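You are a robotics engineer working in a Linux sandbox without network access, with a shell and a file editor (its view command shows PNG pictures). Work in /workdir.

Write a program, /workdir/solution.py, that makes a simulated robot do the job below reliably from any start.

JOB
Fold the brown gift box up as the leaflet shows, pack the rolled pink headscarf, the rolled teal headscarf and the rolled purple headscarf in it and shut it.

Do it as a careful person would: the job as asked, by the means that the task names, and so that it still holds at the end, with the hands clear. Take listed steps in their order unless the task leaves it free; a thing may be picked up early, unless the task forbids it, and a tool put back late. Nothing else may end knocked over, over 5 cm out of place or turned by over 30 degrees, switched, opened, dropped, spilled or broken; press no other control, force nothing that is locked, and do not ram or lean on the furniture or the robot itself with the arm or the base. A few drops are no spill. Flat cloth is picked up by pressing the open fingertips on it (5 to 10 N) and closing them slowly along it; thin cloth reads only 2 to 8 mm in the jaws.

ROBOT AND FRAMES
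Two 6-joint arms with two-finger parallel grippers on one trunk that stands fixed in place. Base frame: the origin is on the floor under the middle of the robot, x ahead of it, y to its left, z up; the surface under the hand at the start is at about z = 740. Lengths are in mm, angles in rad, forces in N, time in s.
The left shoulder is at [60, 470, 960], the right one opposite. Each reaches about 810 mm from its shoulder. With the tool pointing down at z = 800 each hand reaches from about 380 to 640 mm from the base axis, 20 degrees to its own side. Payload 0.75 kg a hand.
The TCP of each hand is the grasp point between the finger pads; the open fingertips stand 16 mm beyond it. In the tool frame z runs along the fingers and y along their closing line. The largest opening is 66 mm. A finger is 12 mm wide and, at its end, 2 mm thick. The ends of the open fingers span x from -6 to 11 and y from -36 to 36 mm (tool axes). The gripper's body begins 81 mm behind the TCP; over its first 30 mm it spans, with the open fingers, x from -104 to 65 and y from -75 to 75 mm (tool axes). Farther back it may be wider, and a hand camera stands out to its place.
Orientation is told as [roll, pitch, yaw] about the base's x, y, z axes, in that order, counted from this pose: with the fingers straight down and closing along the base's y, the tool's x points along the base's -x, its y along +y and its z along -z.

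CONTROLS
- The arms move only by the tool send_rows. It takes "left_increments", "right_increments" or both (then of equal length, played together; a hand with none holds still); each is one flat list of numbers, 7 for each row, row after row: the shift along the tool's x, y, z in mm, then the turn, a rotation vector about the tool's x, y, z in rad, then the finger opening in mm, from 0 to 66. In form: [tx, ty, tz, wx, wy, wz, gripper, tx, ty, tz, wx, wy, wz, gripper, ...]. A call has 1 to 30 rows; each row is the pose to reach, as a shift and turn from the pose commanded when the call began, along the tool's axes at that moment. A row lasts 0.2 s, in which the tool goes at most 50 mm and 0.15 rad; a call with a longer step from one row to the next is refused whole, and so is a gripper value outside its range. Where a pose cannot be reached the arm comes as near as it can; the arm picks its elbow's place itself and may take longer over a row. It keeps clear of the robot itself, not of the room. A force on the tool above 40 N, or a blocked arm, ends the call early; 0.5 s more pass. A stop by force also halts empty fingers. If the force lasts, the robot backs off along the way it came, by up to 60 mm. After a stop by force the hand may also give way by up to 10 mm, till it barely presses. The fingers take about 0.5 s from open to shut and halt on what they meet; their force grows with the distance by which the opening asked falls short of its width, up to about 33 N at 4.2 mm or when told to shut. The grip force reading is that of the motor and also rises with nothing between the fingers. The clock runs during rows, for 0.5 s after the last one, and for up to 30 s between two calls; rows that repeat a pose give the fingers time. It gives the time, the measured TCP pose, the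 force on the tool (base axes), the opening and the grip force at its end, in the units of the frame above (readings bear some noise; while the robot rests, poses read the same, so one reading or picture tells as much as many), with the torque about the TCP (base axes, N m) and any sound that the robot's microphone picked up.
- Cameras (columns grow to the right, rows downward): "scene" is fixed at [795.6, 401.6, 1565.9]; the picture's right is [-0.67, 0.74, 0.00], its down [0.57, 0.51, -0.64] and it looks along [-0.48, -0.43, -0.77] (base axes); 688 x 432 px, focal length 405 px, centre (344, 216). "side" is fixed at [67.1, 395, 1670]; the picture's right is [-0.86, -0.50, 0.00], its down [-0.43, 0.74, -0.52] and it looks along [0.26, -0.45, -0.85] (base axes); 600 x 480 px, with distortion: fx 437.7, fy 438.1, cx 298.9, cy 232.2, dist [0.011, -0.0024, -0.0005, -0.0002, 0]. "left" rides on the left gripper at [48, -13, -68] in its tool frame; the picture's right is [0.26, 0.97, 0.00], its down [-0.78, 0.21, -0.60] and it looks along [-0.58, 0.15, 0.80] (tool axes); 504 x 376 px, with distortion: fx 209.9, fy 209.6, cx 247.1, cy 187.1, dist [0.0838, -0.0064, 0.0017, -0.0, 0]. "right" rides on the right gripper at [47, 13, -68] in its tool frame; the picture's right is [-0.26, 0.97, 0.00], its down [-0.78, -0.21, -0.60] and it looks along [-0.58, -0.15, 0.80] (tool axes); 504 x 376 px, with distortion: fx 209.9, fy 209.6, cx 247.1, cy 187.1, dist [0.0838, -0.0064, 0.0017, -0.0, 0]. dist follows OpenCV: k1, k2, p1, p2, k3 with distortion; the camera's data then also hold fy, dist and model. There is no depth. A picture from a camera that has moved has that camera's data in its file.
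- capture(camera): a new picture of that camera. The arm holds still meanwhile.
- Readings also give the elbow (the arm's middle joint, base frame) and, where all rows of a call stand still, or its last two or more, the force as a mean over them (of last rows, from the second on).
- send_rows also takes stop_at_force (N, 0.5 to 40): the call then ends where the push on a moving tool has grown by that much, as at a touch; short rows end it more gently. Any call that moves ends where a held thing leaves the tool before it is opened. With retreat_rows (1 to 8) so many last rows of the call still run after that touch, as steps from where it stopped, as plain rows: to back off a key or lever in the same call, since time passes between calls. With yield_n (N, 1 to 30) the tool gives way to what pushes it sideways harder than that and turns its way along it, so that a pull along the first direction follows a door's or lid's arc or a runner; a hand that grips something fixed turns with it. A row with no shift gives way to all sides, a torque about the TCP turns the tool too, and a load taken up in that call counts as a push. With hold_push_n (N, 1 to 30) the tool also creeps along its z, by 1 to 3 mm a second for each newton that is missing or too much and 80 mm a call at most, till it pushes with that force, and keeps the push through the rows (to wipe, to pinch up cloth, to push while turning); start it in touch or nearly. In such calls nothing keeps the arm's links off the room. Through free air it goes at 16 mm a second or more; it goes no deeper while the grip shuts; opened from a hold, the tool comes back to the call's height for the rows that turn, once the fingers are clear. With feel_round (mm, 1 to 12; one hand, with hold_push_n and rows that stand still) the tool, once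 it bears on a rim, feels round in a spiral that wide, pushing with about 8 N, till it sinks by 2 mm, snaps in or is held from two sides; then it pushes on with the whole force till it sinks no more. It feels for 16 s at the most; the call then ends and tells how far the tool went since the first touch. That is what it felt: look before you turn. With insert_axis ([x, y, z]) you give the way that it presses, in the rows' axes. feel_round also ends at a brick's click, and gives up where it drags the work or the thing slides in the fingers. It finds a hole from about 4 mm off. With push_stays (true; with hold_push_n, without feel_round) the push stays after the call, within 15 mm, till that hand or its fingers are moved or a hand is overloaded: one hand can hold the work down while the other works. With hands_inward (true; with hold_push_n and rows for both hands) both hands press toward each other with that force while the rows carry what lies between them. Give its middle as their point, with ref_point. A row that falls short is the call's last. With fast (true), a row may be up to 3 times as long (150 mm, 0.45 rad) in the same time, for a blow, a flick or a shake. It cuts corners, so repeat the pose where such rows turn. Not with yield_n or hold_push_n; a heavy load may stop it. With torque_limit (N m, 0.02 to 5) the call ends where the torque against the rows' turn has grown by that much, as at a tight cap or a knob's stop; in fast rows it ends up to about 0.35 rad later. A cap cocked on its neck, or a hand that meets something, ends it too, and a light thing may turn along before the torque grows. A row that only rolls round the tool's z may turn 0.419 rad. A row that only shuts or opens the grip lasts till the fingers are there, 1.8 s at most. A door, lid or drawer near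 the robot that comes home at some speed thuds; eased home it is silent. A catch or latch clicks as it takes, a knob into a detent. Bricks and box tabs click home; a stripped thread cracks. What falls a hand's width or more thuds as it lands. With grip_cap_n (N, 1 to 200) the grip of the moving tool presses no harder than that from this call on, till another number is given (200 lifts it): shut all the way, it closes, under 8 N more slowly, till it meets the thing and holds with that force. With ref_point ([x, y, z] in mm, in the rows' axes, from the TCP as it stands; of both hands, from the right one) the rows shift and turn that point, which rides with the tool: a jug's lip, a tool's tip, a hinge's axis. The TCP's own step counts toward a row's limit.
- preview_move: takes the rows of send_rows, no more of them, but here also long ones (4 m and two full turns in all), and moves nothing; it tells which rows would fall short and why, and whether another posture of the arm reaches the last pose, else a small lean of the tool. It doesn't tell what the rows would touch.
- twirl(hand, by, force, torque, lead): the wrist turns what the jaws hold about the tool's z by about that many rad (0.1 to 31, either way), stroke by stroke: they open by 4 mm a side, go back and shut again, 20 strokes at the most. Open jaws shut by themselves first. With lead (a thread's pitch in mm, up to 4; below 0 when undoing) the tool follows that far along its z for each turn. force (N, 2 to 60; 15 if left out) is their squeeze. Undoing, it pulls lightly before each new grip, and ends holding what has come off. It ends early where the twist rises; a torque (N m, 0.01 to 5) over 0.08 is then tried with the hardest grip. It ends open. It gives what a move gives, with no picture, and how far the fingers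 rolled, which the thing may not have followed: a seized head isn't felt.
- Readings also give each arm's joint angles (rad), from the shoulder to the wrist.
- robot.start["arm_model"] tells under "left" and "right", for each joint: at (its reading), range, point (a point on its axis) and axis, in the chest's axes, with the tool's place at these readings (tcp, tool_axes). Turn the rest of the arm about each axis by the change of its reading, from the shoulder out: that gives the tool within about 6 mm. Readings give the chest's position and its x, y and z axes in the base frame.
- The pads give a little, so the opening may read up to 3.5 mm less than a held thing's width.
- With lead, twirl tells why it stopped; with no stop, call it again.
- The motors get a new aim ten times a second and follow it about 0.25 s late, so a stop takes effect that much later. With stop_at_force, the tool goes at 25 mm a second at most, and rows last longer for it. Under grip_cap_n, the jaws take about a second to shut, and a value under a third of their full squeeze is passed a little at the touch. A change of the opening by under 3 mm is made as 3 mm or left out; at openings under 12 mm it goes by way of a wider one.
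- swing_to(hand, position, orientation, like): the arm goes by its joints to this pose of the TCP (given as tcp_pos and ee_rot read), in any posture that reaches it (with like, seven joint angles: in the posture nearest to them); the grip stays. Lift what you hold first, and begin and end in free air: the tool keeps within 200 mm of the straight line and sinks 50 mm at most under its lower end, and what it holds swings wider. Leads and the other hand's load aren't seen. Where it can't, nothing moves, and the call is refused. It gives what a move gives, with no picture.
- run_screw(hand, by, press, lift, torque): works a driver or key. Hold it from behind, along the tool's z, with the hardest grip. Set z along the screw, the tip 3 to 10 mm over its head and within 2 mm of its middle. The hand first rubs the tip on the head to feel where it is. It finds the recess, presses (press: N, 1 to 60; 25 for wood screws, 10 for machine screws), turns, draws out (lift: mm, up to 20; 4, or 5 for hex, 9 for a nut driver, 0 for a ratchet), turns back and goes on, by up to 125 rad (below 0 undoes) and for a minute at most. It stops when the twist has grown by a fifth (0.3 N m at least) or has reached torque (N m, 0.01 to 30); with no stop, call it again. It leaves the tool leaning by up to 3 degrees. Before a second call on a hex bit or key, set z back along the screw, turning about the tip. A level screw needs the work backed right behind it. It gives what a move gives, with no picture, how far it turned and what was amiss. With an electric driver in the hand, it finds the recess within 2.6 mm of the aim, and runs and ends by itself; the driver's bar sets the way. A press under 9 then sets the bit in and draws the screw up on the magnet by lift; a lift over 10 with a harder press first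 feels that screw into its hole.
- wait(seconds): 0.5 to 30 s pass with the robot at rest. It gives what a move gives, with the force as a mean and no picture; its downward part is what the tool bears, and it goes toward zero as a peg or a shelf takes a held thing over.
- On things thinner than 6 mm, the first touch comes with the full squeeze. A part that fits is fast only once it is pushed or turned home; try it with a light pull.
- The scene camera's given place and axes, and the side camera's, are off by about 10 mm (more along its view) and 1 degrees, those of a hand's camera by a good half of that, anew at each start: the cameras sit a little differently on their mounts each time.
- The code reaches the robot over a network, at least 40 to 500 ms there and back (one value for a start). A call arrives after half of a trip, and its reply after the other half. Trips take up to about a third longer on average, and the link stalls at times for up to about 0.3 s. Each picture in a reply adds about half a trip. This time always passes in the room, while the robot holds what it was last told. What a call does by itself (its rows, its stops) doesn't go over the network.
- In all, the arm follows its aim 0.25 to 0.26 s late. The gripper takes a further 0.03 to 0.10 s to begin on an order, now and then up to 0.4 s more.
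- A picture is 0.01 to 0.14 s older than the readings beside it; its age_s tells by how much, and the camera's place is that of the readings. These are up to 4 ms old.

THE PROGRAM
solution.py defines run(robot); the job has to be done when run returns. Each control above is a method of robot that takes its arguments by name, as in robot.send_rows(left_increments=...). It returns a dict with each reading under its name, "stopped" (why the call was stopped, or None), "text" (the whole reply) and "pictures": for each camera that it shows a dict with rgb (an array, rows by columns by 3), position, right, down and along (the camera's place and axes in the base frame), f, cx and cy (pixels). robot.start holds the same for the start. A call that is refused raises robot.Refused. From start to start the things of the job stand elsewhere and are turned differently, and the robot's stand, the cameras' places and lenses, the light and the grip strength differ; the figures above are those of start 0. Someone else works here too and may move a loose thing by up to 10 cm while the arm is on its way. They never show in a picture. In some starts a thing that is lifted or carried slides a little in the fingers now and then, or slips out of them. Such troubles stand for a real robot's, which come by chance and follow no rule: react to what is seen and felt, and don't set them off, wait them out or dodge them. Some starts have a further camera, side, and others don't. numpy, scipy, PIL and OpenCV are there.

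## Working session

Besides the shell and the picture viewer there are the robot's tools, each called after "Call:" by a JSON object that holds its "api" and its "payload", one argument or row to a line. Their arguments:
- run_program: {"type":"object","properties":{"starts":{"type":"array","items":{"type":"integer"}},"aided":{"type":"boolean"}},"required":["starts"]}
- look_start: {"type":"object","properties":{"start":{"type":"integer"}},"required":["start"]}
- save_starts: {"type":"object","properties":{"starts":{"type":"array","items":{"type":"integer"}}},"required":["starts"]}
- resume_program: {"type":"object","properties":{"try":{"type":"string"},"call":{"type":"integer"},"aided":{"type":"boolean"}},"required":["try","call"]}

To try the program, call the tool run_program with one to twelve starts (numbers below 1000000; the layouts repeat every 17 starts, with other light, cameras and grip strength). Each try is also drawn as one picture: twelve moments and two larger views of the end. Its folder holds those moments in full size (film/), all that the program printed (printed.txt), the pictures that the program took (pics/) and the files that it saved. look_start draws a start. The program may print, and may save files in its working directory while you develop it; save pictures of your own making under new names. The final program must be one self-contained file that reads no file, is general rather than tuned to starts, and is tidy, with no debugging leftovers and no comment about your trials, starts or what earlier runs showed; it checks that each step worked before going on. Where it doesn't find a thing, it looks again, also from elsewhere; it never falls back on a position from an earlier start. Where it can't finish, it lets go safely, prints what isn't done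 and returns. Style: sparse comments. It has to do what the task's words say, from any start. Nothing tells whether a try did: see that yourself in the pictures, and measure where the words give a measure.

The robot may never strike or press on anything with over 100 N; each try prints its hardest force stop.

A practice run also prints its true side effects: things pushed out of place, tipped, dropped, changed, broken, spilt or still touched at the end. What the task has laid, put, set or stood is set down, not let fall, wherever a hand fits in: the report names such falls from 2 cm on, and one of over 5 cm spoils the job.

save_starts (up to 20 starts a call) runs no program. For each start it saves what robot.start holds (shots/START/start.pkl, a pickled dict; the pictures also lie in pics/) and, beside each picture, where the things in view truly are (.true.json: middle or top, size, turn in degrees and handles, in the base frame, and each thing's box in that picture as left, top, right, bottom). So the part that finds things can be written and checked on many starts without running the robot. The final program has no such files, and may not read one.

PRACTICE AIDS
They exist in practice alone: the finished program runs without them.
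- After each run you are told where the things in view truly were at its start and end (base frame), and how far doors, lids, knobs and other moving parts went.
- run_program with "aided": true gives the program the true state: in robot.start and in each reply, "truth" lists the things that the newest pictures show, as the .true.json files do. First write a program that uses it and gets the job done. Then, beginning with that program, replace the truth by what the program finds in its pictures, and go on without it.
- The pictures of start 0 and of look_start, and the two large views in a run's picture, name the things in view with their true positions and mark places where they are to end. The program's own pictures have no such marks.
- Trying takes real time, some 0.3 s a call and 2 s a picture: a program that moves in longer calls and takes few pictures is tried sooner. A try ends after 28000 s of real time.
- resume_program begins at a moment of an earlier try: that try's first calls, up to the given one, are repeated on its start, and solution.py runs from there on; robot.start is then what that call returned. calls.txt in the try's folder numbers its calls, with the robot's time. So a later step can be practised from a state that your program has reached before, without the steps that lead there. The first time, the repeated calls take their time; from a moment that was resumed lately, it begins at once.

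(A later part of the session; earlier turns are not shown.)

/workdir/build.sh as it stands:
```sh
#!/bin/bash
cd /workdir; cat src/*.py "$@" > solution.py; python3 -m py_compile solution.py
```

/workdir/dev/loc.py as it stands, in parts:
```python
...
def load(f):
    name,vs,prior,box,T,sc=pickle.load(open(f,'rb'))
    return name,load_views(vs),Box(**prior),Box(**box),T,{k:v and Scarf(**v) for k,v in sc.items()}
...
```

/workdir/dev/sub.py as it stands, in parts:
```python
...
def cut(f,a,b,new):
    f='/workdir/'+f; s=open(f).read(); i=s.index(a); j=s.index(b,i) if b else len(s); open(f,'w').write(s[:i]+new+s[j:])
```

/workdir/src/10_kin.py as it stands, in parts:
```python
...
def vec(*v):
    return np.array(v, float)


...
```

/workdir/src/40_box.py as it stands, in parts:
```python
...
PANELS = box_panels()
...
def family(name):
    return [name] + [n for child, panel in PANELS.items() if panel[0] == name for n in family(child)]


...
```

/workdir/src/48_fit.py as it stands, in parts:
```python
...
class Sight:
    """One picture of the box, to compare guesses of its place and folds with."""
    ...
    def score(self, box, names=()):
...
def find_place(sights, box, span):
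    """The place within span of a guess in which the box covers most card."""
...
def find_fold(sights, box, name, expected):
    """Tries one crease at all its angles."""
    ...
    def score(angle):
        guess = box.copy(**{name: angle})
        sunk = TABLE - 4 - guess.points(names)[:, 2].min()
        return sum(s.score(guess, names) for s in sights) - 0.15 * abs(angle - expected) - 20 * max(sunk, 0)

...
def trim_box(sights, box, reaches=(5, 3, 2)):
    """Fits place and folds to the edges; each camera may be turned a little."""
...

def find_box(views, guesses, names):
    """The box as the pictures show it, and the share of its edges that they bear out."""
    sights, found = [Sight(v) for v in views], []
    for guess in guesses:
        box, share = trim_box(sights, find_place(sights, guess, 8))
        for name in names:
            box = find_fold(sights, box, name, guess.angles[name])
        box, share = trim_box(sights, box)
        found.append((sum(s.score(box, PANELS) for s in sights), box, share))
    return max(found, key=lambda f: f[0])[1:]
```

```bash
cd /workdir; cat src/70_lid.py src/80_pack.py src/90_job.py
```

```text
# ---------------------------------------------------------------- the lid

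def on_card(box, name, x, y, R, finger=0, width=0.0):
    """The pose in which a fingertip touches a panel's outer face."""
    F, t = box.frames()[name]
    return backed(touch_pose(F @ vec(x, y, 0) + t, R, finger, width), box, name, width)[0]


class Closer(Folder):
    def swung(self, angle):
        """The box with its lid turned by so much from flat: the back wall goes first."""
        back = min(max(0.6 * angle, angle - 9), 90)
        return self.box.copy(back=back, lid=angle - back)

    def lid_poses(self, lean, flip, angles):
        """One finger pushes the lid over; at the last the other one backs the back wall."""
        crease, poses = Crease(self.box, "back"), []
        widths = np.interp(angles, (100, 120, 148, 155), (6, 66, 66, 52.5))
        for angle, width in zip(angles, widths):
            R = crease.axes(np.interp(angle, (30, 100, 140, 155, 180), (55, 48, 35, 33, 9)), lean, flip)
            reach = np.interp(angle, (50, 95, 125, 140), (124, 110, 62, 48))
            poses.append(on_card(self.swung(angle), "lid", 0, 119.5 + reach, R, -flip, width))
        return poses, widths

    def lid_moves(self, angles):
        return [Move(self.left, *self.lid_poses(*how, angles), abs(how[0]) / 4, how) for how in product((0, 10, -10, -20), (1, -1))]

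    def wing_poses(self, R, angles):
        poses = []
        for angle in angles:
            F, t = self.swung(angle).frames()["wing-"]
            turned = turn(self.box.way(rad(angle) * 0.45, 0, 0)) @ R
            poses.append((F @ vec(-92 - 25, 210, CARD) + t - turned @ vec(TIP_X, 0, TIP_Z), turned))
        return poses

    def hoist(self, R):
        """Takes the lid up by its near wing, so far that fingers fit under it afterwards."""
        hand, poses = self.left, self.wing_poses(R, np.arange(0, 65, 4))
        self.go(hand, raised(poses[0], 40), 30)
        self.slide(hand, poses[0], step=8)
        self.settle(hand, within=1.5)
        self.follow(hand, poses[:1] * 4, 1)
        self.debug("gripped", hand)
        self.drive(hand, poses, chunk=5, limit=14)
        self.debug("hoisted", hand, None, ("scene",))
        self.unload(hand)
        self.follow(hand, poses[:6:-1])
        self.follow(hand, poses[7:8] * 3, 30)
        self.lift(hand, 50)

    def push_lid(self, how, top):
        hand, rest = self.left, self.rest("back")
        poses, widths = self.lid_poses(*how, np.linspace(rest - 3, top, int((top - rest) / 5) + 2))
        start = poses[0][0] + self.box.way(0, 46, 0), poses[0][1]
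        self.go(hand, start, widths[0])
        self.slide(hand, poses[0], step=8)
        self.drive(hand, poses, widths, chunk=4, limit=18)
        return poses

    def plan_back(self):
        swept = np.vstack([self.standing(box=self.swung(a)) for a in (0, 50, 80, 100)])
        holds = self.holds([((30 - y) / 15, (x, y)) for x in (0, 30) for y in (-10, 10, 30)], swept, [self.right])
        grips = []
        for lean, flip in product((10, 20, 28), (1, -1)):
            R = self.box.R @ aim((0, -np.sin(rad(lean)), -np.cos(rad(lean))), (0, flip, 0))
            grips.append(Move(self.left, self.wing_poses(R, (0, 30, 64)), 30, abs(lean - 20) / 5, R))
        score, grip, hold = self.pair(self.rate(grips, self.standing(family("back"))), holds)
        other, work, _ = self.pair(self.rate(self.lid_moves((20, 50, 100)), self.standing(family("back"))), [hold])
        return min(score, other), grip, work, hold

    def raise_back(self):
        score, grip, work, hold = self.plan_back()
        self.hold(hold, 16)
        self.debug(f"back {score:.0f} {grip.how[:, 2]} {work.how} {hold.how[0]} {hold.how[1][:, 2]}", hold.hand)
        if self.rest("back") < 12:
            self.hoist(grip.how)
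            self.expect(hold.hand, back=21, lid=3)
            self.locate("lid")
            if self.rest("back") < 12:
                raise Failed("the lid stayed flat")
        poses = self.push_lid(work.how, 101)
        self.debug("up", self.left, None, ("scene",))
        self.unload(self.left)
        self.follow(self.left, [pose for pose, a in zip(poses[::-1], range(12))])
        self.slide(self.left, (self.left.pose()[0] + self.box.way(0, 35, 0), self.left.pose()[1]), step=10)
        self.expect(hold.hand, back=36, lid=2)
        self.lift(hold.hand, 25)

    def plan_close(self):
        swept = np.vstack([self.standing(family("front"), self.swung(a)) for a in (100, 125, 140)])
        works = self.rate(self.lid_moves((45, 90, 130, 155, 168)), self.standing(family("back") + family("front")))
        holds = self.holds([(0, (0, -68.5))], swept, [self.right], width=0, height=52, leans=(48,))
        return self.pair(works, holds)

    def nudge(self, hand, way, step=8):
        p, R = hand.pose()
        self.slide(hand, (p + self.box.way(*way), R), step=step)

    def tuck(self, how, R):
        """While the left hand bears the lid down, the right one bends the flap in behind the front wall."""
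        left, right = self.hands
        rest = self.box.angles["flap"]
        flap = lambda lid, angle: on_card(self.swung(lid).copy(flap=angle), "flap", 0, 252.7 + 24, R)
        self.slide(right, (flap(155, rest)[0] + self.box.way(0, -25, 15), R), step=10)
        self.slide(right, flap(155, rest), step=6)
        for lid, angle in [(155, a) for a in np.linspace(rest + 10, 102, 5)] + [(158, 102), (161, 102), (164, 102), (167, 100)]:
            goals = {left: self.joints(left, self.lid_poses(*how, (lid,))[0]), right: self.joints(right, [flap(lid, angle)])}
            if None in goals.values():
                raise Failed("the flap is out of reach")
            force = self.box.way(0, 6 * (angle - rest) / (102 - rest), 0)
            for _ in range(3):
                self.play({h: [(path[0], h.grip)] for h, path in goals.items()}, {left: -force, right: force})
                for h in self.hands:
                    miss = self.miss(h)
                    h.load = h.load + 0.6 * (h.goal - h.q) * np.clip(miss - 1.5, 0, 10) / (miss + 1e-6)
                if max(map(self.miss, self.hands)) < 3 or max(np.linalg.norm(h.force) for h in self.hands) > 14:
                    break
        self.debug(f"tucked L{left.force}", right, None, ("scene", "right"))
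        self.unload(right)
        self.unload(left)
        self.play({h: [(h.goal, h.grip)] for h in self.hands}, {left: -UP * 4, right: np.zeros(3)})
        self.nudge(right, (0, -30, 15))

    def close(self):
        left, right = self.hands
        score, work, hold = self.plan_close()
        R = hold.how[1]
        self.hold(hold, 20)
        self.debug(f"close {score:.0f} {work.how} {R[:, 2]}", right)
        self.push_lid(work.how, 100)
        self.drive(left, *self.lid_poses(*work.how, range(105, 141, 5)), chunk=4, limit=12)
        self.debug("140", left, None, ("scene", "right"))
        self.expect(right)
        self.lift(right, 8)
        self.nudge(right, (0, -45, 35), 10)
        self.drive(left, *self.lid_poses(*work.how, (145, 148, 151, 155)), chunk=4, limit=12)
        self.tuck(work.how, R)
        self.debug("off", left, None, ("scene", "right"))
        poses = [on_card(self.swung(a), "lid", 0, 240, R) for a in (167, 171, 175, 178, 180, 180.5)]
        self.slide(right, raised(poses[0], 15), step=10)
        self.drive(right, poses, chunk=2, limit=16)
        self.debug("pressed", right, None, ("scene", "right"))
        self.box = self.box.copy(back=89, lid=91, flap=88)
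        self.unload(left)
        self.nudge(left, (0, 20, 50))
        self.lift(right, 60)


# ---------------------------------------------------------------- the scarves

SLOTS = -51.0, 51.0, 0.0


def grasp_pose(scarf, lean, roll, flip, floor=0.0):
    """Jaws across a roll; the wrist lies along it by lean and across it by roll."""
    across, along, _ = rot_z(scarf.yaw).T
    lean, roll = rad(lean), rad(roll)
    back = np.cos(lean) * (np.cos(roll) * UP + np.sin(roll) * across) + np.sin(lean) * along
    R = aim(-back, cross((np.cos(roll) * across - np.sin(roll) * UP) * flip, -back))
    tips = 3.5 + 5 * abs(np.sin(lean)) + 31 * abs(np.sin(roll))
    return scarf.middle + UP * floor + R @ (-TIP_X, 0, (Scarf.HEIGHT / 2 - tips) / back[2] - TIP_Z), R


def hover(pose):
    """Over a grasp, where the hand camera has the whole roll in view."""
    return pose[0] + 105 * UP + 20 * pose[1][:, 0] - 35 * pose[1][:, 2] * (1, 1, 0), pose[1]


class Packer(Closer):
    def in_box(self, scarf):
        """A roll's points in the box's own frame."""
        return (scarf.points() - self.box.at(0, 0, 0)) @ self.box.R

    def floor(self, scarf):
        return CARD * (np.linalg.norm(self.box.points() - scarf.middle, axis=1).min() < 16)

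    def packed(self, name):
        if not self.scarves.get(name):
            return False
        x, y, _ = self.in_box(self.scarves[name]).T
        return np.abs(x).max() < 85 and -56 < y.min() and y.max() < 70

    def seek(self, name):
        """Looks for a roll: over the box and both halves of the table, then with the fixed cameras."""
        self.scarves[name] = None
        for _ in range(2):
            for views in (lambda: self.overview(self.right), lambda: self.overview(self.left), self.top_views, self.fixed_views):
                if scarf := find_scarf(views(), name):
                    self.scarves[name] = scarf
                    return
        raise Failed(f"the {name} headscarf is not in sight")

    def top_views(self):
        point = self.box.at(0, 5, 15)
        for hand in (self.right, self.left):
            way = self.box.yaw - hand.side * np.pi / 2
            choices = [look_pose(hand, point, slanted(way, rad(tilt)), -rot_z(way)[:, 0], distance)
                       for tilt in (8, 16, 26) for distance in (260, 300)]
            if view := self.look(hand, choices):
                return [view]
        return []

    def plan_carry(self, name, targets):
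        """The best grasp that takes a roll to one of the targets (cost, roll as it is to lie)."""
        scarf, options = self.scarves[name], []
        others = [s.points() for n, s in self.scarves.items() if s and n != name]
        avoid = np.vstack([p[p[:, 2] > TABLE + 9] for p in [self.box.points()] + others])
        floor = self.floor(scarf)
        for hand, *how in product(self.hands, (0, 12, -12, 24, -24, 36, -36), (0, 7, -7, 14, -14), (1, -1)):
            take = grasp_pose(scarf, *how, floor)
            options.append(Move(hand, [hover(take), take], 56, abs(how[0]) / 8 + abs(how[1]) / 2.5, how))
        best = -99, None, None
        for take in self.rate(options, avoid)[:40]:
            if worth(take.room) - take.cost < best[0]:
                break
            puts = []
            for (cost, target), half in product(targets, (0, np.pi)):
                put = grasp_pose(Scarf(target.x, target.y, target.yaw + half), *take.how, self.floor(target) + 1)
                puts.append(Move(take.hand, [raised(put, 80), put], 44, cost, target))
            for put in self.rate(puts, avoid, card=lambda gap: 12 + gap)[:1]:
                if (score := worth(min(take.room, put.room)) - take.cost - put.cost) > best[0]:
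                    best = score, take, put
        if not best[1]:
            raise Failed(f"no grasp for the {name} headscarf")
        return best

    def carry(self, name, targets):
        for _ in range(5):
            if not self.scarves.get(name):
                self.seek(name)
            known, (_, take, put) = self.scarves[name], self.plan_carry(name, targets)
            hand = take.hand
            self.make_room(take)
            self.go(hand, take.poses[0], 66)
            self.play({hand: [(hand.goal, 66)] * 2})
            seen = self.scarves[name] = find_scarf([self.picture(hand)], name)
            if seen and np.linalg.norm(seen.middle - known.middle) < 12 and abs(wrap(seen.yaw - known.yaw, np.pi)) < 0.2:
                break
        else:
            raise Failed(f"the {name} headscarf keeps moving")
        seen.yaw = known.yaw + wrap(seen.yaw - known.yaw, np.pi)
        pose = grasp_pose(seen, *take.how, self.floor(seen))
        self.slide(hand, raised(pose, 32), 58 if self.floor(seen) else 64, step=15)
        self.settle(hand, within=2)
        self.slide(hand, pose, step=6)
        self.follow(hand, [pose] * 6, 0, grip_cap_n=14)
        self.debug(f"grasp {name} {hand.name} {take.how}", hand)
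        self.scarves[name], hand.laden = None, True
        self.slide(hand, raised(pose, 8), step=4)
        self.still_held(hand)
        self.slide(hand, raised(pose, 40), step=10)
        self.still_held(hand)
        self.make_room(put)
        self.go(hand, put.poses[0])
        self.settle(hand, within=2)
        self.still_held(hand)
        self.debug("carried", hand)
        self.slide(hand, raised(put.poses[1], 30), step=12)
        self.settle(hand, within=2)
        self.slide(hand, put.poses[1], step=5)
        self.debug("put", hand)
        self.follow(hand, put.poses[1:] * 3, 46.5, grip_cap_n=200)
        self.scarves[name], hand.laden = put.how, False
        self.slide(hand, put.poses[0], step=10)
        self.scarves[name] = find_scarf([v for v in [self.look(hand, [hover(put.poses[1])], 8)] if v], name)

    def still_held(self, hand):
        if hand.width < 18:
            self.play({hand: [(hand.goal, 66)] * 2}, grip_cap_n=200)
            hand.laden = False
            raise Failed("the headscarf is not in the fingers")

    def set_aside(self, name, taken):
        """Lays a roll on the nearest bare piece of table that is well clear of the given points."""
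        scarf, spots = self.scarves[name], []
        taken = np.vstack([taken, self.box.points()] + [s.points() for n, s in self.scarves.items() if s and n != name])
        near = cKDTree(taken[:, :2])
        for x, y, yaw in product(range(300, 541, 30), range(-520, 521, 20), (0, np.pi / 2)):
            spot = Scarf(x, y, yaw)
            points = spot.points()
            if (near.query(points[:, :2])[0].min() > 45 and self.leaflet_gap(points) > 70
                    and self.on_table(spot.at(Scarf.SKIN * (2, 1.4, 0)))):
                spots.append((np.linalg.norm(spot.middle - scarf.middle) / 40 + abs(x - 390) / 60, spot))
        self.carry(name, sorted(spots, key=lambda s: s[0])[:12])

    def pack(self, name):
        others = [self.in_box(s)[:, 0].mean() for n, s in self.scarves.items() if n != name and self.packed(n)]
        free = [x for x in SLOTS if all(abs(x - other) > 27 for other in others)] or [0.0]
        targets = [(6 * (x == 0), Scarf(*self.box.at(x, 4, 0)[:2], self.box.yaw)) for x in free]
        if not self.scarves.get(name):
            self.seek(name)
        try:
            self.plan_carry(name, targets)
        except Failed:
            self.set_aside(name, self.scarves[name].points())
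        self.carry(name, targets)
        self.look_inside()

    def look_inside(self):
        views = self.top_views()
        for name, known in self.scarves.items():
            seen = find_scarf(views, name)
            if seen or known and np.linalg.norm(self.in_box(known).mean(0)) < 90:
                self.scarves[name] = seen


# ---------------------------------------------------------------- the job

@dataclass
class Step:
    title: str
    panel: str
    plan: Callable
    act: Callable
    done: Callable
    zone: tuple
    enough: float
    wish: tuple = (396, -25)

    def area(self, box):
        """Points on the piece of table that the hands work over."""
        x0, x1, y0, y1 = self.zone
        return box.at(np.array(list(product(np.linspace(x0, x1, 9), np.linspace(y0, y1, 9), (0,)))))


class Job(Packer):
    def steps(self):
        def crease(title, name, top, least, *where, plan=self.plan_sweep, act=self.sweep):
            return Step(title, name, lambda: plan(name, top), lambda: act(name, top), lambda: self.rest(name) > least, *where)

        def ear(title, name, zone):
            return crease(title, name, 158, 68, zone, 3, plan=self.plan_ear, act=self.ear)

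        def scarf(name):
            return Step(f"packing the {name} headscarf", "base", None, lambda: self.pack(name), lambda: self.packed(name), None, 0)

        angle = lambda name: self.box.angles[name]
        return [
            crease("raising the far side", "side+", 151, 76, (-40, 185, -70, 70), 6, (370, -25)),
            crease("raising the near side", "side-", 151, 76, (-185, 40, -70, 70), 6),
            ear("folding in the far front ear", "front ear+", (-40, 125, -150, 20)),
            ear("folding in the far back ear", "back ear+", (-40, 125, -20, 150)),
            ear("folding in the near front ear", "front ear-", (-165, 40, -150, 20)),
            ear("folding in the near back ear", "back ear-", (-165, 40, -20, 150)),
            crease("creasing the wall top", "top", 108, 45, (-70, 70, -240, 0), -4),
            Step("rolling the front wall in", "front", self.plan_roll, self.roll,
                 lambda: angle("front") > 80 and angle("top") + angle("inner") > 160, (-70, 70, -290, 50), 2),
            crease("folding in the far wing", "wing+", 176, 80, (-40, 172, 160, 240), 6, (385, -60)),
            crease("folding in the near wing", "wing-", 176, 80, (-175, 40, 160, 240), 6, (396, -60)),
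            crease("creasing the flap", "flap", 98, 36, (-70, 70, 150, 350), 6, (390, -60)),
            Step("raising the back wall", "lid", self.plan_back, self.raise_back, lambda: self.rest("back") > 28,
                 (-150, 130, -180, 310), 7, (380, -60)),
            *map(scarf, HUES),
            Step("shutting the lid", "lid", None, self.close, lambda: angle("back") > 80 and self.rest("back") > 174, None, 0),
        ]

    def borne(self, step, box):
        """Whether the table lies under the base, and under the fingers that are to take a panel up."""
        points = box.points(["base", step.panel])
        return self.on_table(points[points[:, 2] < TABLE + 9] - (10, 0, 0))

    def rim_free(self, name, box):
        if "side" not in name and "wing" not in name:
            return True
        crease = Crease(box, name)
        rim = np.array([crease.at(crease.width, 0, 0.6 * side * min(crease.half, 50)) for side in (-1, 1)])
        return any(p[0] > 234 and self.leaflet_gap(p[None] + 30 * crease.out) > 0 for p in rim)

    def merit(self, step, box):
        """How well a step can be done with the box in some place, if the scarves are out of the way."""
        known, self.box, self.scarves = (self.box, self.scarves), box, {}
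        try:
            return step.plan()[0] - 10 * (not self.borne(step, box))
        except Failed:
            return -20
        finally:
            self.box, self.scarves = known

    def best_place(self, step):
        places = []
        for x, y, yaw in product(range(272, 441, 6), range(-145, 176, 20), range(-24, 25, 4)):
            cost = np.linalg.norm((x - step.wish[0], 0.35 * (y - step.wish[1]), 2.5 * yaw))
            places.append((cost + 0.1 * np.hypot(x - self.box.x, y - self.box.y), x, y, rad(yaw)))
        tried = []
        for cost, *place in sorted(places):
            box = Box(*place, self.box.angles)
            if (self.rim_free(step.panel, box) and self.leaflet_gap(box.points()) > 6 and self.borne(step, box)
                    and all(np.linalg.norm((place - vec(b.x, b.y, b.yaw)) * (1, 0.35, 140)) > 7 + len(tried) / 2 for _, b in tried)):
                tried.append((self.merit(step, box) - cost / 60, box))
                if tried[-1][0] > step.enough + 1 or len(tried) > 24:
                    break
        return max(tried, key=lambda t: t[0], default=(-20, None))

    def clear(self, points):
        """Moves the scarves that lie near the points out of all the steps' way."""
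        near = cKDTree(points[:, :2])
        for name, scarf in self.scarves.items():
            if scarf and near.query(scarf.points()[:, :2])[0].min() < 22:
                later = [s.area(Box(*s.wish, 0)) for s in self.steps() if s.zone and not s.done()]
                self.set_aside(name, np.vstack([points] + later))

    def place(self, step):
        """Drags the box to where both hands have room for a step."""
        for attempt in range(3):
            merit = self.merit(step, self.box)
            if merit >= step.enough - attempt:
                break
            better, target = self.best_place(step)
            if better < merit + 0.5 + attempt:
                break
            track = self.track(target)
            self.clear(np.vstack([b.points() for b in track[::3] + track[-1:]]))
            self.drag(track, self.standing())
            self.locate("base")
        self.clear(step.area(self.box))

    def work(self, step):
        for _ in range(5):
            try:
                if step.plan:
                    self.place(step)
                step.act()
            except Failed as trouble:
                print(f"{step.title}: {trouble}")
                self.withdraw()
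            self.locate(step.panel)
            if step.done():
                return
        raise Failed("five attempts failed")
```

```bash
cd /workdir; cat dev/dbg.py dev/exp.py dev/fit.py dev/loc.py dev/sub.py dev/pic.py
```

```text
import pickle
np.set_printoptions(precision=1, suppress=True, linewidth=170)
NAMES = {'left side': 'side-', 'right side': 'side+', 'left front ear': 'front ear-', 'right front ear': 'front ear+', 'left back ear': 'back ear-',
         'right back ear': 'back ear+', 'front wall': 'front', 'wall top': 'top', 'inner wall': 'inner', 'back wall': 'back', 'lid': 'lid', 'lid flap': 'flap',
         'left lid wing': 'wing-', 'right lid wing': 'wing+', '': 'base'}
def true_things(r):
    return {NAMES.get(t['name'].replace('brown gift box', '').strip(), t['name']): t for t in r.get('truth', [])}
def truth(rig, cams=('scene',), tag='', only=None):
    T = {}
    for c in cams:
        T |= true_things(rig.robot.capture(camera=c))
    b = T.get('base', {})
    print('  T', tag, b.get('centre'), b.get('yaw'), b.get('tilt'), {k: t['now'] for k, t in T.items() if abs(t.get('now', 0)) > .4 and (not only or k in only)})
    return T
def _trouble(self, reply):
    print('  TROUBLE', self.robot.n, [l[:150] for l in reply['text'].split('\n') if not l.startswith(('left_', 'right_', 'time', 'chest', 'truth')) and 'joints allow' not in l])
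Rig.trouble = _trouble
def jmove(rig, h, q, g=None, **kw):
    n = int(np.ceil(max(abs(q - h.goal).max() / .1, 2)))
    return rig.play({h: [(h.goal + (q - h.goal) * (k + 1) / n, h.grip if g is None else g) for k in range(n)]}, **kw)
def lpath(h, p, R, g=None, v=30):
    p0, R0 = h.pose(h.goal); r = turn_of(R0.T @ R)
    n = int(np.ceil(max(np.linalg.norm(p - p0) / v, np.linalg.norm(r) / (v / 300), 1)))
    P = [(h.solve(p0 + (p - p0) * (k + 1) / n, R0 @ turn(r * (k + 1) / n)), h.grip if g is None else g) for k in range(n)]
    assert all(q is not None for q, _ in P), 'unreachable'
    return P
def truth_box(job, T):
    ang = job.box.angles | {k: t['now'] for k, t in T.items() if 'now' in t}
    def err(x):
        b = Box(*x, ang); e = []
        if 'base' in T: e += [b.x - T['base']['centre'][0], b.y - T['base']['centre'][1], np.degrees(b.yaw) - T['base']['yaw']]
        for k in T:
            if k in ('side+', 'side-', 'front', 'back'): e += list(b.at(*PANELS[k][1], 0)[:2] - T[k]['pivot'][:2])
        return e + [(x[0] - job.box.x) * 1e-3, (x[1] - job.box.y) * 1e-3, x[2] - job.box.yaw]
    return Box(*(least_squares(err, [job.box.x, job.box.y, job.box.yaw]).x + job.gauge), ang)
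def dev_locate(job, name):
    job.T = {}; views = job.box_views(name); fixed = job.fixed_views(); prior = job.box.copy(); job.box = truth_box(job, job.T)
    n = job.robot.n
    pickle.dump((name, dump_views(views + fixed), vars(prior), vars(job.box), job.T, {k: s and vars(s) for k, s in job.scarves.items()}), open(f'loc{n:04}.pkl', 'wb'))
    off = {k: (round(prior.angles[k]), round(a)) for k, a in job.box.angles.items() if abs(a - prior.angles[k]) > 3 or k == name}
    print(f' L{n} {name} {len(views)}v', vec(job.box.x - prior.x, job.box.y - prior.y, 57.3 * (job.box.yaw - prior.yaw)), off)
    job.__dict__.setdefault('last', {}).update(job.box.angles)
_picture = Looker.picture
def _truth_picture(job, camera):
    hand = camera if isinstance(camera, Hand) else None
    name = hand.name if hand else camera
    r = job.robot.capture(camera=name); job.__dict__.setdefault('T', {}).update(true_things(r))
    return View(r["pictures"][name], hand, job.greys.get(name))
Looker.picture = _truth_picture
def _debug(job, tag, hand=None, crease=None, cams=None):
    s = tag
    if hand:
        p, R = hand.pose()
        if crease:
            tips = [touch_pose(p * 0, R, f, hand.width)[0] for f in (1, -1)]
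            s += ' tips ' + str(np.array(sorted([((p - t - crease.middle) @ crease.out, (p - t)[2] - TABLE) for t in tips])).ravel())
        s += f' w{hand.width:.1f}/{hand.grip:.0f} g{hand.squeeze:.0f} F{hand.force}'
        o = job.other(hand)
        if o.holding is not None: s += f' d{o.drift()[:2]} H{o.force}'
    T = {}
    for c in cams or ((hand.name,) if hand else ('scene',)): T |= true_things(job.robot.capture(camera=c))
    b = T.get('base', {}); last = job.__dict__.setdefault('last', {})
    now = {k: t['now'] for k, t in T.items() if 'now' in t and abs(t['now'] - last.get(k, 0)) > .9}; last.update(now)
    print(f'  {job.robot.n}', s, b.get('centre', [''])[:2], b.get('yaw'), b.get('tilt') or '', now)
Mover.debug = _debug
_rate = Mover.rate

Looker.locate = dev_locate

class Counted:
    def __init__(s, robot, n): s.__dict__.update(r=robot, n=n, start=robot.start, Refused=robot.Refused)
    def __getattr__(s, name):
        def call(**k): s.n += 1; return getattr(s.r, name)(**k)
        return call
def _pack(o):
    if isinstance(o, dict): return {k: _pack(v) for k, v in o.items()}
    if isinstance(o, (list, tuple)): return type(o)(_pack(v) for v in o)
    if type(o).__name__ in globals() and hasattr(o, '__dict__'): return {'__class__': type(o).__name__, 'd': _pack(o.__dict__)}
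    return o
def _unpack(o):
    if isinstance(o, dict) and '__class__' in o:
        x = object.__new__(globals()[o['__class__']]); x.__dict__.update(_unpack(o['d'])); return x
    if isinstance(o, dict): return {k: _unpack(v) for k, v in o.items()}
    if isinstance(o, (list, tuple)): return type(o)(_unpack(v) for v in o)
    return o
def mark(job, name):
    job.robot.wait(seconds=.5)
    d = {k: v for k, v in job.__dict__.items() if k not in ('robot', 'left', 'right', 'views', 'T')}
    if not DRY: pickle.dump((job.robot.n, _pack(d)), open(name + '.pkl', 'wb'))
    print('MARK', name, job.robot.n)
DRY = False
def begin(robot, name=None, cls=None):
    job = (cls or Folder)(Counted(robot, 0))
    if name:
        job.robot.n, d = pickle.load(open('/workdir/runs/' + name, 'rb')); job.__dict__.update(_unpack(d)); job.left, job.right = job.hands; [h.read(robot.start) for h in job.hands if not DRY]; [setattr(h, 'squeeze', 0) for h in job.hands]
    return job

_note = Rig.note
def _lognote(self, reply):
    _note(self, reply)
    if not DRY:
        with open('log.txt', 'a') as f:
            f.write(f"{getattr(self.robot, 'n', 0)} t{reply['time']:.0f} " + ' | '.join(f"{h.name[0]} tip{h.tip()} m{self.miss(h):.1f} o{np.linalg.norm(h.nominal(h.aimed)[0] - h.nominal(h.q)[0]):.0f} F{h.force} w{h.width:.1f} g{h.squeeze:.0f} q5={h.q[4]:.2f}" for h in self.hands) + f" {reply['stopped'] or ''}\n")
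    return reply
Rig.note = _lognote

def dump_views(views): return [dict(rgb=v.rgb, focal=v.focal, centre=v.centre, dist=v.dist, p=v.p, R=v.R, grey=v.grey, hand=v.hand and v.hand.name, q=getattr(v, 'q', None), width=getattr(v, 'width', None)) for v in views]
def dev_survey(job):
    job.survey(); T = true_things(job.robot.start); b = T['base']
    job.gauge = vec(job.box.x - b['centre'][0], job.box.y - b['centre'][1], job.box.yaw - rad(b['yaw']))
    o = f'gauge {job.gauge * (1, 1, 57.3)}'
    for n, c in job.scarves.items():
        t = T.get(f'rolled {n} headscarf')
        o += f' {n[:2]} ' + (str(np.r_[c.middle[:2] - job.gauge[:2] - t['centre'][:2], wrap(np.degrees(c.yaw) - t['yaw'], 180)]) if c and t else str(c))
    l = job.leaflet
    print(o, l and f'leaf {l.foot[:2]} {np.degrees(np.arctan2(l.R[1, 0], l.R[0, 0])):.0f}')
    pickle.dump((dump_views(job.views), T, vars(job.box)), open('survey.pkl', 'wb'))
RESUME, STOP = '046_start4/s15.pkl', 99
def run(robot):
    job = begin(robot, RESUME, Job)
    if not RESUME: dev_survey(job); job.next = 0; mark(job, 's0')
    for i, step in enumerate(job.steps()):
        if job.next <= i < STOP:
            try: job.work(step)
            except Failed as e: print('GIVE UP', step.title, e); return
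            job.next = i + 1; mark(job, f's{i + 1}')
    job.park(*job.hands)
from loc import *
import multiprocessing as mp, os
FAM={'base':[],'lid':family('back')}
def one(f):
    name,vs,prior,box,T,sc=load(f); vs=[v for v in vs if v.hand]; t=time.time()
    got,share=find_box(vs,[prior],FAM.get(name,family(name)))
    d=vec(got.x-box.x,got.y-box.y,57.3*(got.yaw-box.yaw))
    off={k:(round(prior.angles[k]),round(got.angles[k]),round(a)) for k,a in box.angles.items() if abs(a-got.angles[k])>4}
    return f"{f[-22:-4].replace('start','').replace('/loc',' ')} {name} {d} {share:.2f} {got.angles[name]:.0f}/{box.angles[name]:.0f} {off or ''}",d,share,time.time()-t,bool(off)
if __name__=='__main__':
    fs=sorted(f for a in sys.argv[2:] for f in glob.glob(f'/workdir/runs/{a}/loc*.pkl'))
    with mp.Pool() as P: R=P.map(one,fs,1)
    for r in R:
        if sys.argv[1]=='all' or r[4] or abs(r[1]).max()>2.2: print(r[0])
    D=np.array([r[1] for r in R]); print(len(R),'median',np.median(D,0),'mad',np.median(abs(D-np.median(D,0)),0),'share %.2f %.2f'%(min(r[2] for r in R),np.median([r[2] for r in R])),'t %.1f'%np.mean([r[3] for r in R]))
import sys; sys.path.insert(0,'/workdir/dev')
from data import *
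def load(f):
    name,vs,prior,box,T,sc=pickle.load(open(f,'rb'))
    return name,load_views(vs),Box(**prior),Box(**box),T,{k:v and Scarf(**v) for k,v in sc.items()}
def draw(v,boxes,scale=1):
    im=cv2.resize(v.rgb,None,fx=scale,fy=scale,interpolation=cv2.INTER_CUBIC).copy()
    for box,col in boxes:
        for n,(R,t) in box.frames().items(): poly(im,v,np.array([(x,y,1.5) for x,y in PANELS[n][3]])@R.T+t,col)
    return im
if __name__=='__main__':
    ims=[]
    for f in sys.argv[1:]:
        name,vs,prior,box,T,sc=load('/workdir/runs/'+f); own=[v for v in vs if v.hand]
        ims+=[v.rgb for v in own]+[np.zeros((376,504,3),np.uint8)]*(3-len(own))
    sheet(ims,3,0.8)
def sub(f,a,b,n=1):
    f='/workdir/'+f; s=open(f).read(); assert s.count(a)>=1,(f,a); open(f,'w').write(s.replace(a,b) if n==0 else s.replace(a,b,n))
def cut(f,a,b,new):
    f='/workdir/'+f; s=open(f).read(); i=s.index(a); j=s.index(b,i) if b else len(s); open(f,'w').write(s[:i]+new+s[j:])
import sys,glob,os,subprocess
# pic.py run cols scale call...
r=sys.argv[1]; calls=[int(l.split()[0]) for l in open(f'runs/{r}/calls.txt') if 'capture' in l]
pics=[p for p in sorted(glob.glob(f'runs/{r}/pics/*.png'),key=lambda p:int(os.path.basename(p).split('_')[0])) if not os.path.basename(p).startswith('000')]
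m=dict(zip(calls[::-1],pics[::-1]))
subprocess.run(['python3','dev/mont.py',sys.argv[2],sys.argv[3]]+[m[int(c)] for c in sys.argv[4:]])
```

```bash
cd /workdir; cat dev/data.py; ./build.sh; python3 dev/fit.py all '04[567]*' 2>&1 | cut -c1-190
```

```text
import os; os.environ['OMP_NUM_THREADS']='1'; os.environ['OPENBLAS_NUM_THREADS']='1'
import sys, pickle, json, glob, time, numpy as np
sys.path.insert(0,'/workdir'); from solution import *
np.set_printoptions(precision=1, suppress=True, linewidth=170)
def shot(s):
    d = pickle.load(open(f'/workdir/shots/{s}/start.pkl','rb')); T = {}
    for f in glob.glob(f'/workdir/shots/{s}/pics/*.true.json'):
        for t in json.load(open(f))['things']: T[t['name']] = t
    hands = {n: Hand(n, d) for n in ('left','right')}
    views = {k: View(v, hands.get(k)) for k, v in d['pictures'].items()}
    return d, T, views
def starts(): return sorted(int(s) for s in os.listdir('/workdir/shots'))
def load_views(ds):
    out=[]
    for d in ds:
        v=View(dict(rgb=d['rgb'],f=d['focal'][0],fy=d['focal'][1],cx=d['centre'][0],cy=d['centre'][1],dist=d['dist'],position=d['p'],right=d['R'][:,0],down=d['R'][:,1],along=d['R'][:,2]),None,d['grey'])
        v.hand=d['hand']; v.q=d['q']; v.width=d['width']; out.append(v)
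    return out
def poly(im,v,P,col=(255,0,0),closed=True):
    P=np.array(P,float); Q=np.vstack([np.linspace(a,b,12) for a,b in zip(P,np.roll(P,-1,0) if closed else P[1:])])
    ok=(Q-v.p)@v.R[:,2]>20; uv=v.project(Q)*im.shape[1]/v.rgb.shape[1]+(im.shape[1]/v.rgb.shape[1]-1)/2
    for a,b,o in zip(uv,uv[1:],ok[1:]&ok[:-1]):
        if o and abs(a).max()<3000 and abs(b).max()<3000: cv2.line(im,tuple((a*16).astype(int)),tuple((b*16).astype(int)),col,1,cv2.LINE_AA,4)
def draw_leaf(im,v,l,col=(255,0,0)):
    up=vec(np.sin(l.LEAN),0,np.cos(l.LEAN)); poly(im,v,np.array([(0,-210,0),(0,210,0),up*323+(0,210,0),up*323+(0,-210,0)])@l.R.T+l.foot,col)
def sheet(ims,cols,scale=1.,name='/tmp/m.png'):
    h=int(376*scale); w=int(504*scale); M=np.zeros((h*((len(ims)+cols-1)//cols),w*cols,3),np.uint8)
    for i,im in enumerate(ims): M[i//cols*h:i//cols*h+h,i%cols*w:i%cols*w+w]=cv2.resize(im,(w,h),interpolation=cv2.INTER_AREA)
    cv2.imwrite(name,M[...,::-1])
45_13 0088 side+ [ 0.8 -1.2  0.3] 0.67 18/17 
45_13 0120 side+ [ 0.4 -1.2  0.2] 0.74 84/83 
45_13 0182 base [ 0.7 -1.6  0.3] 0.78 0/0 
45_13 0216 base [ 0.9 -1.3  0.4] 0.80 0/0 
45_13 0236 side- [ 1.9 -0.6  0.3] 0.78 27/27 
45_13 0267 side- [ 1.7 -0.9  0.4] 0.70 81/81 
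45_13 0297 front ear+ [ 1.1 -0.6  0.4] 0.72 84/83 
45_13 0331 back ear+ [ 0.8 -0.3  0.3] 0.72 79/80 
45_13 0365 base [ 0.6 -0.9  0.4] 0.76 0/0 
45_13 0400 front ear- [ 2.7 -1.7  0.3] 0.60 1/1 
45_13 0433 front ear- [ 2.2 -0.9  0.3] 0.68 84/84 
45_13 0468 back ear- [ 2.8 -1.1  0.6] 0.74 81/81 
45_13 0528 base [ 1.2 -0.8  0.3] 0.69 0/0 
45_13 0550 top [ 1.3 -0.4  0.4] 0.62 1/0 {'front ear-': (84, 86, 66)}
45_13 0568 top [ 2.  -1.4  0.4] 0.67 0/0 
45_13 0587 top [ 1.9 -1.3  0.4] 0.66 2/0 
45_13 0605 top [ 1.7 -1.3  0.4] 0.65 2/0 
45_13 0626 top [ 2.8 -0.7  0.6] 0.69 2/0 
45_13 0644 top [ 1.5 -0.4  0.5] 0.67 0/0 
45_13 0665 top [ 2.4 -1.3  0.2] 0.62 4/0 
45_13 0683 top [ 1.9 -0.9  0.1] 0.68 1/0 
45_13 0705 top [ 1.8 -1.2  0.4] 0.69 2/0 
45_13 0723 top [ 2.  -0.3  0.4] 0.67 1/0 
045_4 0103 base [-0.1 -0.7 -0.1] 0.77 0/0 
045_4 0124 side+ [ 1.2 -0.8  0.2] 0.67 8/11 
045_4 0154 side+ [ 0.8 -0.1  0. ] 0.69 77/77 
045_4 0191 base [ 0.2 -0.7 -0. ] 0.74 0/0 
045_4 0227 side- [ 0.3 -0.5 -0. ] 0.74 0/1 
045_4 0261 side- [ 0.3 -0.4 -0.1] 0.72 0/0 
045_4 0282 side- [ 1.1 -0.7 -0.2] 0.73 18/21 
045_4 0314 side- [ 0.9  0.6 -0.1] 0.70 79/80 
045_4 0348 front ear+ [ 0.7 -0.8 -0. ] 0.73 83/82 
045_4 0386 back ear+ [ 0.   0.6 -0.1] 0.76 81/82 
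045_4 0423 front ear- [ 1.5 -0.1 -0.1] 0.72 6/6 
045_4 0455 front ear- [ 0.7 -0.   0.1] 0.70 6/7 
045_4 0488 front ear- [ 1.3  0.2 -0.2] 0.70 82/81 
045_4 0524 back ear- [ 0.7 -0.2  0. ] 0.77 81/81 
045_4 0545 top [ 1.5 -0.  -0. ] 0.73 2/0 
045_4 0563 top [ 0.8 -0.5  0. ] 0.70 0/0 
045_4 0585 top [ 1.7 -0.1  0.1] 0.73 2/1 
045_4 0603 top [ 0.9 -0.5  0.1] 0.71 0/1 
045_4 0623 top [-0.  -0.6  0.4] 0.58 3/1 
045_4 0641 top [ 0.7 -0.3 -0. ] 0.68 0/1 
045_4 0687 top [ 0.9 -0.3 -0.1] 0.67 1/1 {'front ear-': (81, 92, 81)}
045_4 0702 top [ 1.6 -0.2 -0.1] 0.71 0/1 
046_4 0350 front ear+ [ 0.8 -1.  -0. ] 0.72 88/87 
046_4 0386 back ear+ [0.2 0.4 0. ] 0.78 81/82 
046_4 0420 front ear- [ 0.6 -0.1 -0.1] 0.70 81/80 
046_4 0457 back ear- [0.6 0.3 0. ] 0.76 80/80 
046_4 0523 top [ 1.1  0.  -0.1] 0.62 10/11 
046_4 0551 top [ 0.5 -0.4 -0.1] 0.72 55/52 
046_4 0572 front [ 0.8 -0.2 -0.2] 0.65 25/24 {'front ear-': (64, 63, 76)}
046_4 0637 front [ 1.  18.5 -0.3] 0.30 34/51 {'front': (24, 34, 51), 'top': (52, 58, 53), 'inner': (1, 1, 9), 'front ear+': (86, 93, 87), 'side-': (72, 73, 80), 'front ear-': (76, 76, 80)}
046_4 0719 front [ 0.7  1.  -0.1] 0.70 88/90 {'top': (82, 41, 80), 'inner': (98, 40, 99)}
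046_4 0741 wing+ [ 1.4 -0.3  0. ] 0.71 17/17 
046_4 0770 wing+ [ 1.1 -0.  -0.1] 0.69 91/90 
046_4 0802 base [-0.4  0.3  0. ] 0.70 0/0 
046_4 0822 wing- [ 0.5 -0.2  0. ] 0.77 29/30 
046_4 0852 wing- [ 0.1  0.6 -0.1] 0.77 91/95 {'wing-': (97, 91, 95)}
046_4 0869 flap [ 0.1 -0.6 -0.1] 0.81 29/30 
046_4 0893 flap [ 0.1  0.2 -0.1] 0.71 46/45 
046_4 0919 lid [-0.1 -0.6 -0.2] 0.82 -1/3 
046_4 0943 lid [ 0.3 25.3 -0.2] 0.24 -11/-3 {'lid': (2, -11, -3), 'flap': (45, 86, 34), 'wing+': (90, 82, 90), 'wing-': (95, 86, 92)}
046_4 0971 lid [-0.5 -0.  -0.3] 0.79 1/3 
046_4 0995 lid [1.1 0.  0.3] 0.74 2/0 {'back ear-': (80, 80, 84)}
046_4 1098 base [0.7 0.  0.2] 0.67 0/0 
046_4 1160 base [0.1 0.2 0. ] 0.70 0/0 
046_4 1198 base [-0.1  0.2  0.1] 0.70 0/0 
046_4 1237 base [ 1.   0.5 -0.1] 0.68 0/0 
046_4 1275 base [1.  0.2 0.2] 0.66 0/0 
046_4 1289 lid [ 0.5 -0.4  0.3] 0.74 0/0 
046_4 1302 lid [0.2 0.2 0.3] 0.75 0/0 
046_4 1315 lid [0.6 0.5 0.3] 0.74 0/0 
046_4 1328 lid [ 0.4 -0.2  0.2] 0.74 0/0 
046_4 1341 lid [0.2 0.1 0.3] 0.73 0/0 
047_4 1336 lid [-1.   0.1 -0.1] 0.58 87/94 {'lid': (91, 87, 94), 'flap': (88, 103, 86), 'back ear+': (84, 84, 90), 'wing+': (90, 65, 89), 'back ear-': (84, 83, 90), 'wing-': (90, 66, 90)}
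76 median [ 0.8 -0.3  0. ] mad [0.5 0.4 0.2] share 0.24 0.70 t 0.5
```

```bash
cd /workdir; cat > /tmp/e.py <<'EOF'
import sys; sys.path.insert(0,'/workdir/dev')
from sub import *
cut('src/48_fit.py','def find_box(',None,'''def find_box(views, guesses, names):
    """The box as the pictures show it, and the share of its edges that they bear out."""
    sights, found = [Sight(v) for v in views], []
    for guess, folds_first in product(guesses, (False, True)):
        box = guess if folds_first else trim_box(sights, find_place(sights, guess, 8))[0]
        for name in names:
            if "wing" not in name and name != "flap" or box.angles["back"] + box.angles["lid"] < 165:
                box = find_fold(sights, box, name, guess.angles[name])
        box, share = trim_box(sights, find_place(sights, box, 8) if folds_first else box)
        found.append((sum(s.score(box, PANELS) for s in sights), box, share))
    return max(found, key=lambda f: f[0])[1:]
''')
EOF
python3 /tmp/e.py; ./build.sh
cat > dev/fit.py <<'EOF'
from loc import *
import multiprocessing as mp, os, zlib
FAM={'base':[],'lid':family('back')}
NOISE=float(os.environ.get('NOISE',0))
def one(f):
    name,vs,prior,box,T,sc=load(f); vs=[v for v in vs if v.hand]; t=time.time()
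    r=np.random.default_rng(zlib.crc32(f.encode())).uniform(-1,1,3)*NOISE
    prior.x+=r[0]; prior.y+=r[1]; prior.yaw+=r[2]/170
    names=FAM.get(name,family(name))
    if name=='front' and prior.angles['front']>85: names=['front']
    got,share=find_box(vs,[prior],names)
    d=vec(got.x-box.x,got.y-box.y,57.3*(got.yaw-box.yaw))
    off={k:(round(prior.angles[k]),round(got.angles[k]),round(a)) for k,a in box.angles.items() if abs(a-got.angles[k])>5}
    return f"{f[-22:-4].replace('start','').replace('/loc',' ')} {name} {d} {share:.2f} {got.angles[name]:.0f}/{box.angles[name]:.0f} {off or ''}",d,share,time.time()-t,bool(off)
if __name__=='__main__':
    fs=sorted(f for a in sys.argv[2:] for f in glob.glob(f'/workdir/runs/{a}/loc*.pkl'))
    with mp.Pool() as P: R=P.map(one,fs,1)
    for r in R:
        if sys.argv[1]=='all' or r[4] or abs(r[1]).max()>3: print(r[0])
    D=np.array([r[1] for r in R]); print(len(R),'median',np.median(D,0),'mad',np.median(abs(D-np.median(D,0)),0),'share %.2f %.2f'%(min(r[2] for r in R),np.median([r[2] for r in R])),'t %.1f'%np.mean([r[3] for r in R]))
EOF
python3 dev/fit.py bad '04[567]*' 2>&1 | cut -c1-220; NOISE=15 python3 dev/fit.py bad '04[567]*' 2>&1 | cut -c1-220
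```

```text
45_13 0550 top [ 1.3 -0.4  0.4] 0.62 1/0 {'front ear-': (84, 86, 66)}
045_4 0687 top [ 0.9 -0.3 -0.1] 0.67 1/1 {'front ear-': (81, 92, 81)}
046_4 0572 front [ 0.8 -0.2 -0.2] 0.65 25/24 {'front ear-': (64, 63, 76)}
046_4 0637 front [ 0.5 -2.3  0.1] 0.63 54/51 {'inner': (1, 1, 9), 'front ear-': (76, 74, 80)}
047_4 1336 lid [-0.9 -0.  -0.1] 0.60 87/94 {'lid': (91, 87, 94), 'back ear+': (84, 84, 90), 'back ear-': (84, 82, 90)}
76 median [ 0.8 -0.3  0.1] mad [0.5 0.5 0.2] share 0.58 0.70 t 0.9
45_13 0550 top [ 1.3 -0.4  0.4] 0.62 1/0 {'front ear-': (84, 84, 66)}
045_4 0603 top [ 0.7 -0.3  0.2] 0.58 0/1 {'front ear+': (81, 87, 80), 'front ear-': (81, 91, 81)}
046_4 0572 front [ 0.8 -0.2 -0.2] 0.65 25/24 {'front ear-': (64, 63, 76)}
046_4 0637 front [ 16.7 -18.   -5.8] 0.06 59/51 {'front': (24, 59, 51), 'inner': (1, 3, 9), 'side-': (72, 73, 80)}
046_4 0943 lid [-1.7  3.7  0.4] 0.45 8/-3 {'front': (90, 84, 90), 'back': (36, 0, 9), 'lid': (2, 8, -3), 'flap': (45, 61, 34), 'wing+': (90, 75, 90)}
046_4 1275 base [-1.4 -7.3  0.2] 0.38 0/0 {'back ear+': (84, 78, 84), 'back ear-': (84, 94, 84)}
047_4 1336 lid [-1.   0.2 -0.1] 0.61 87/94 {'lid': (91, 87, 94), 'back ear+': (84, 85, 90), 'back ear-': (84, 82, 90)}
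76 median [ 0.8 -0.3  0.1] mad [0.6 0.5 0.2] share 0.06 0.71 t 1.0
```

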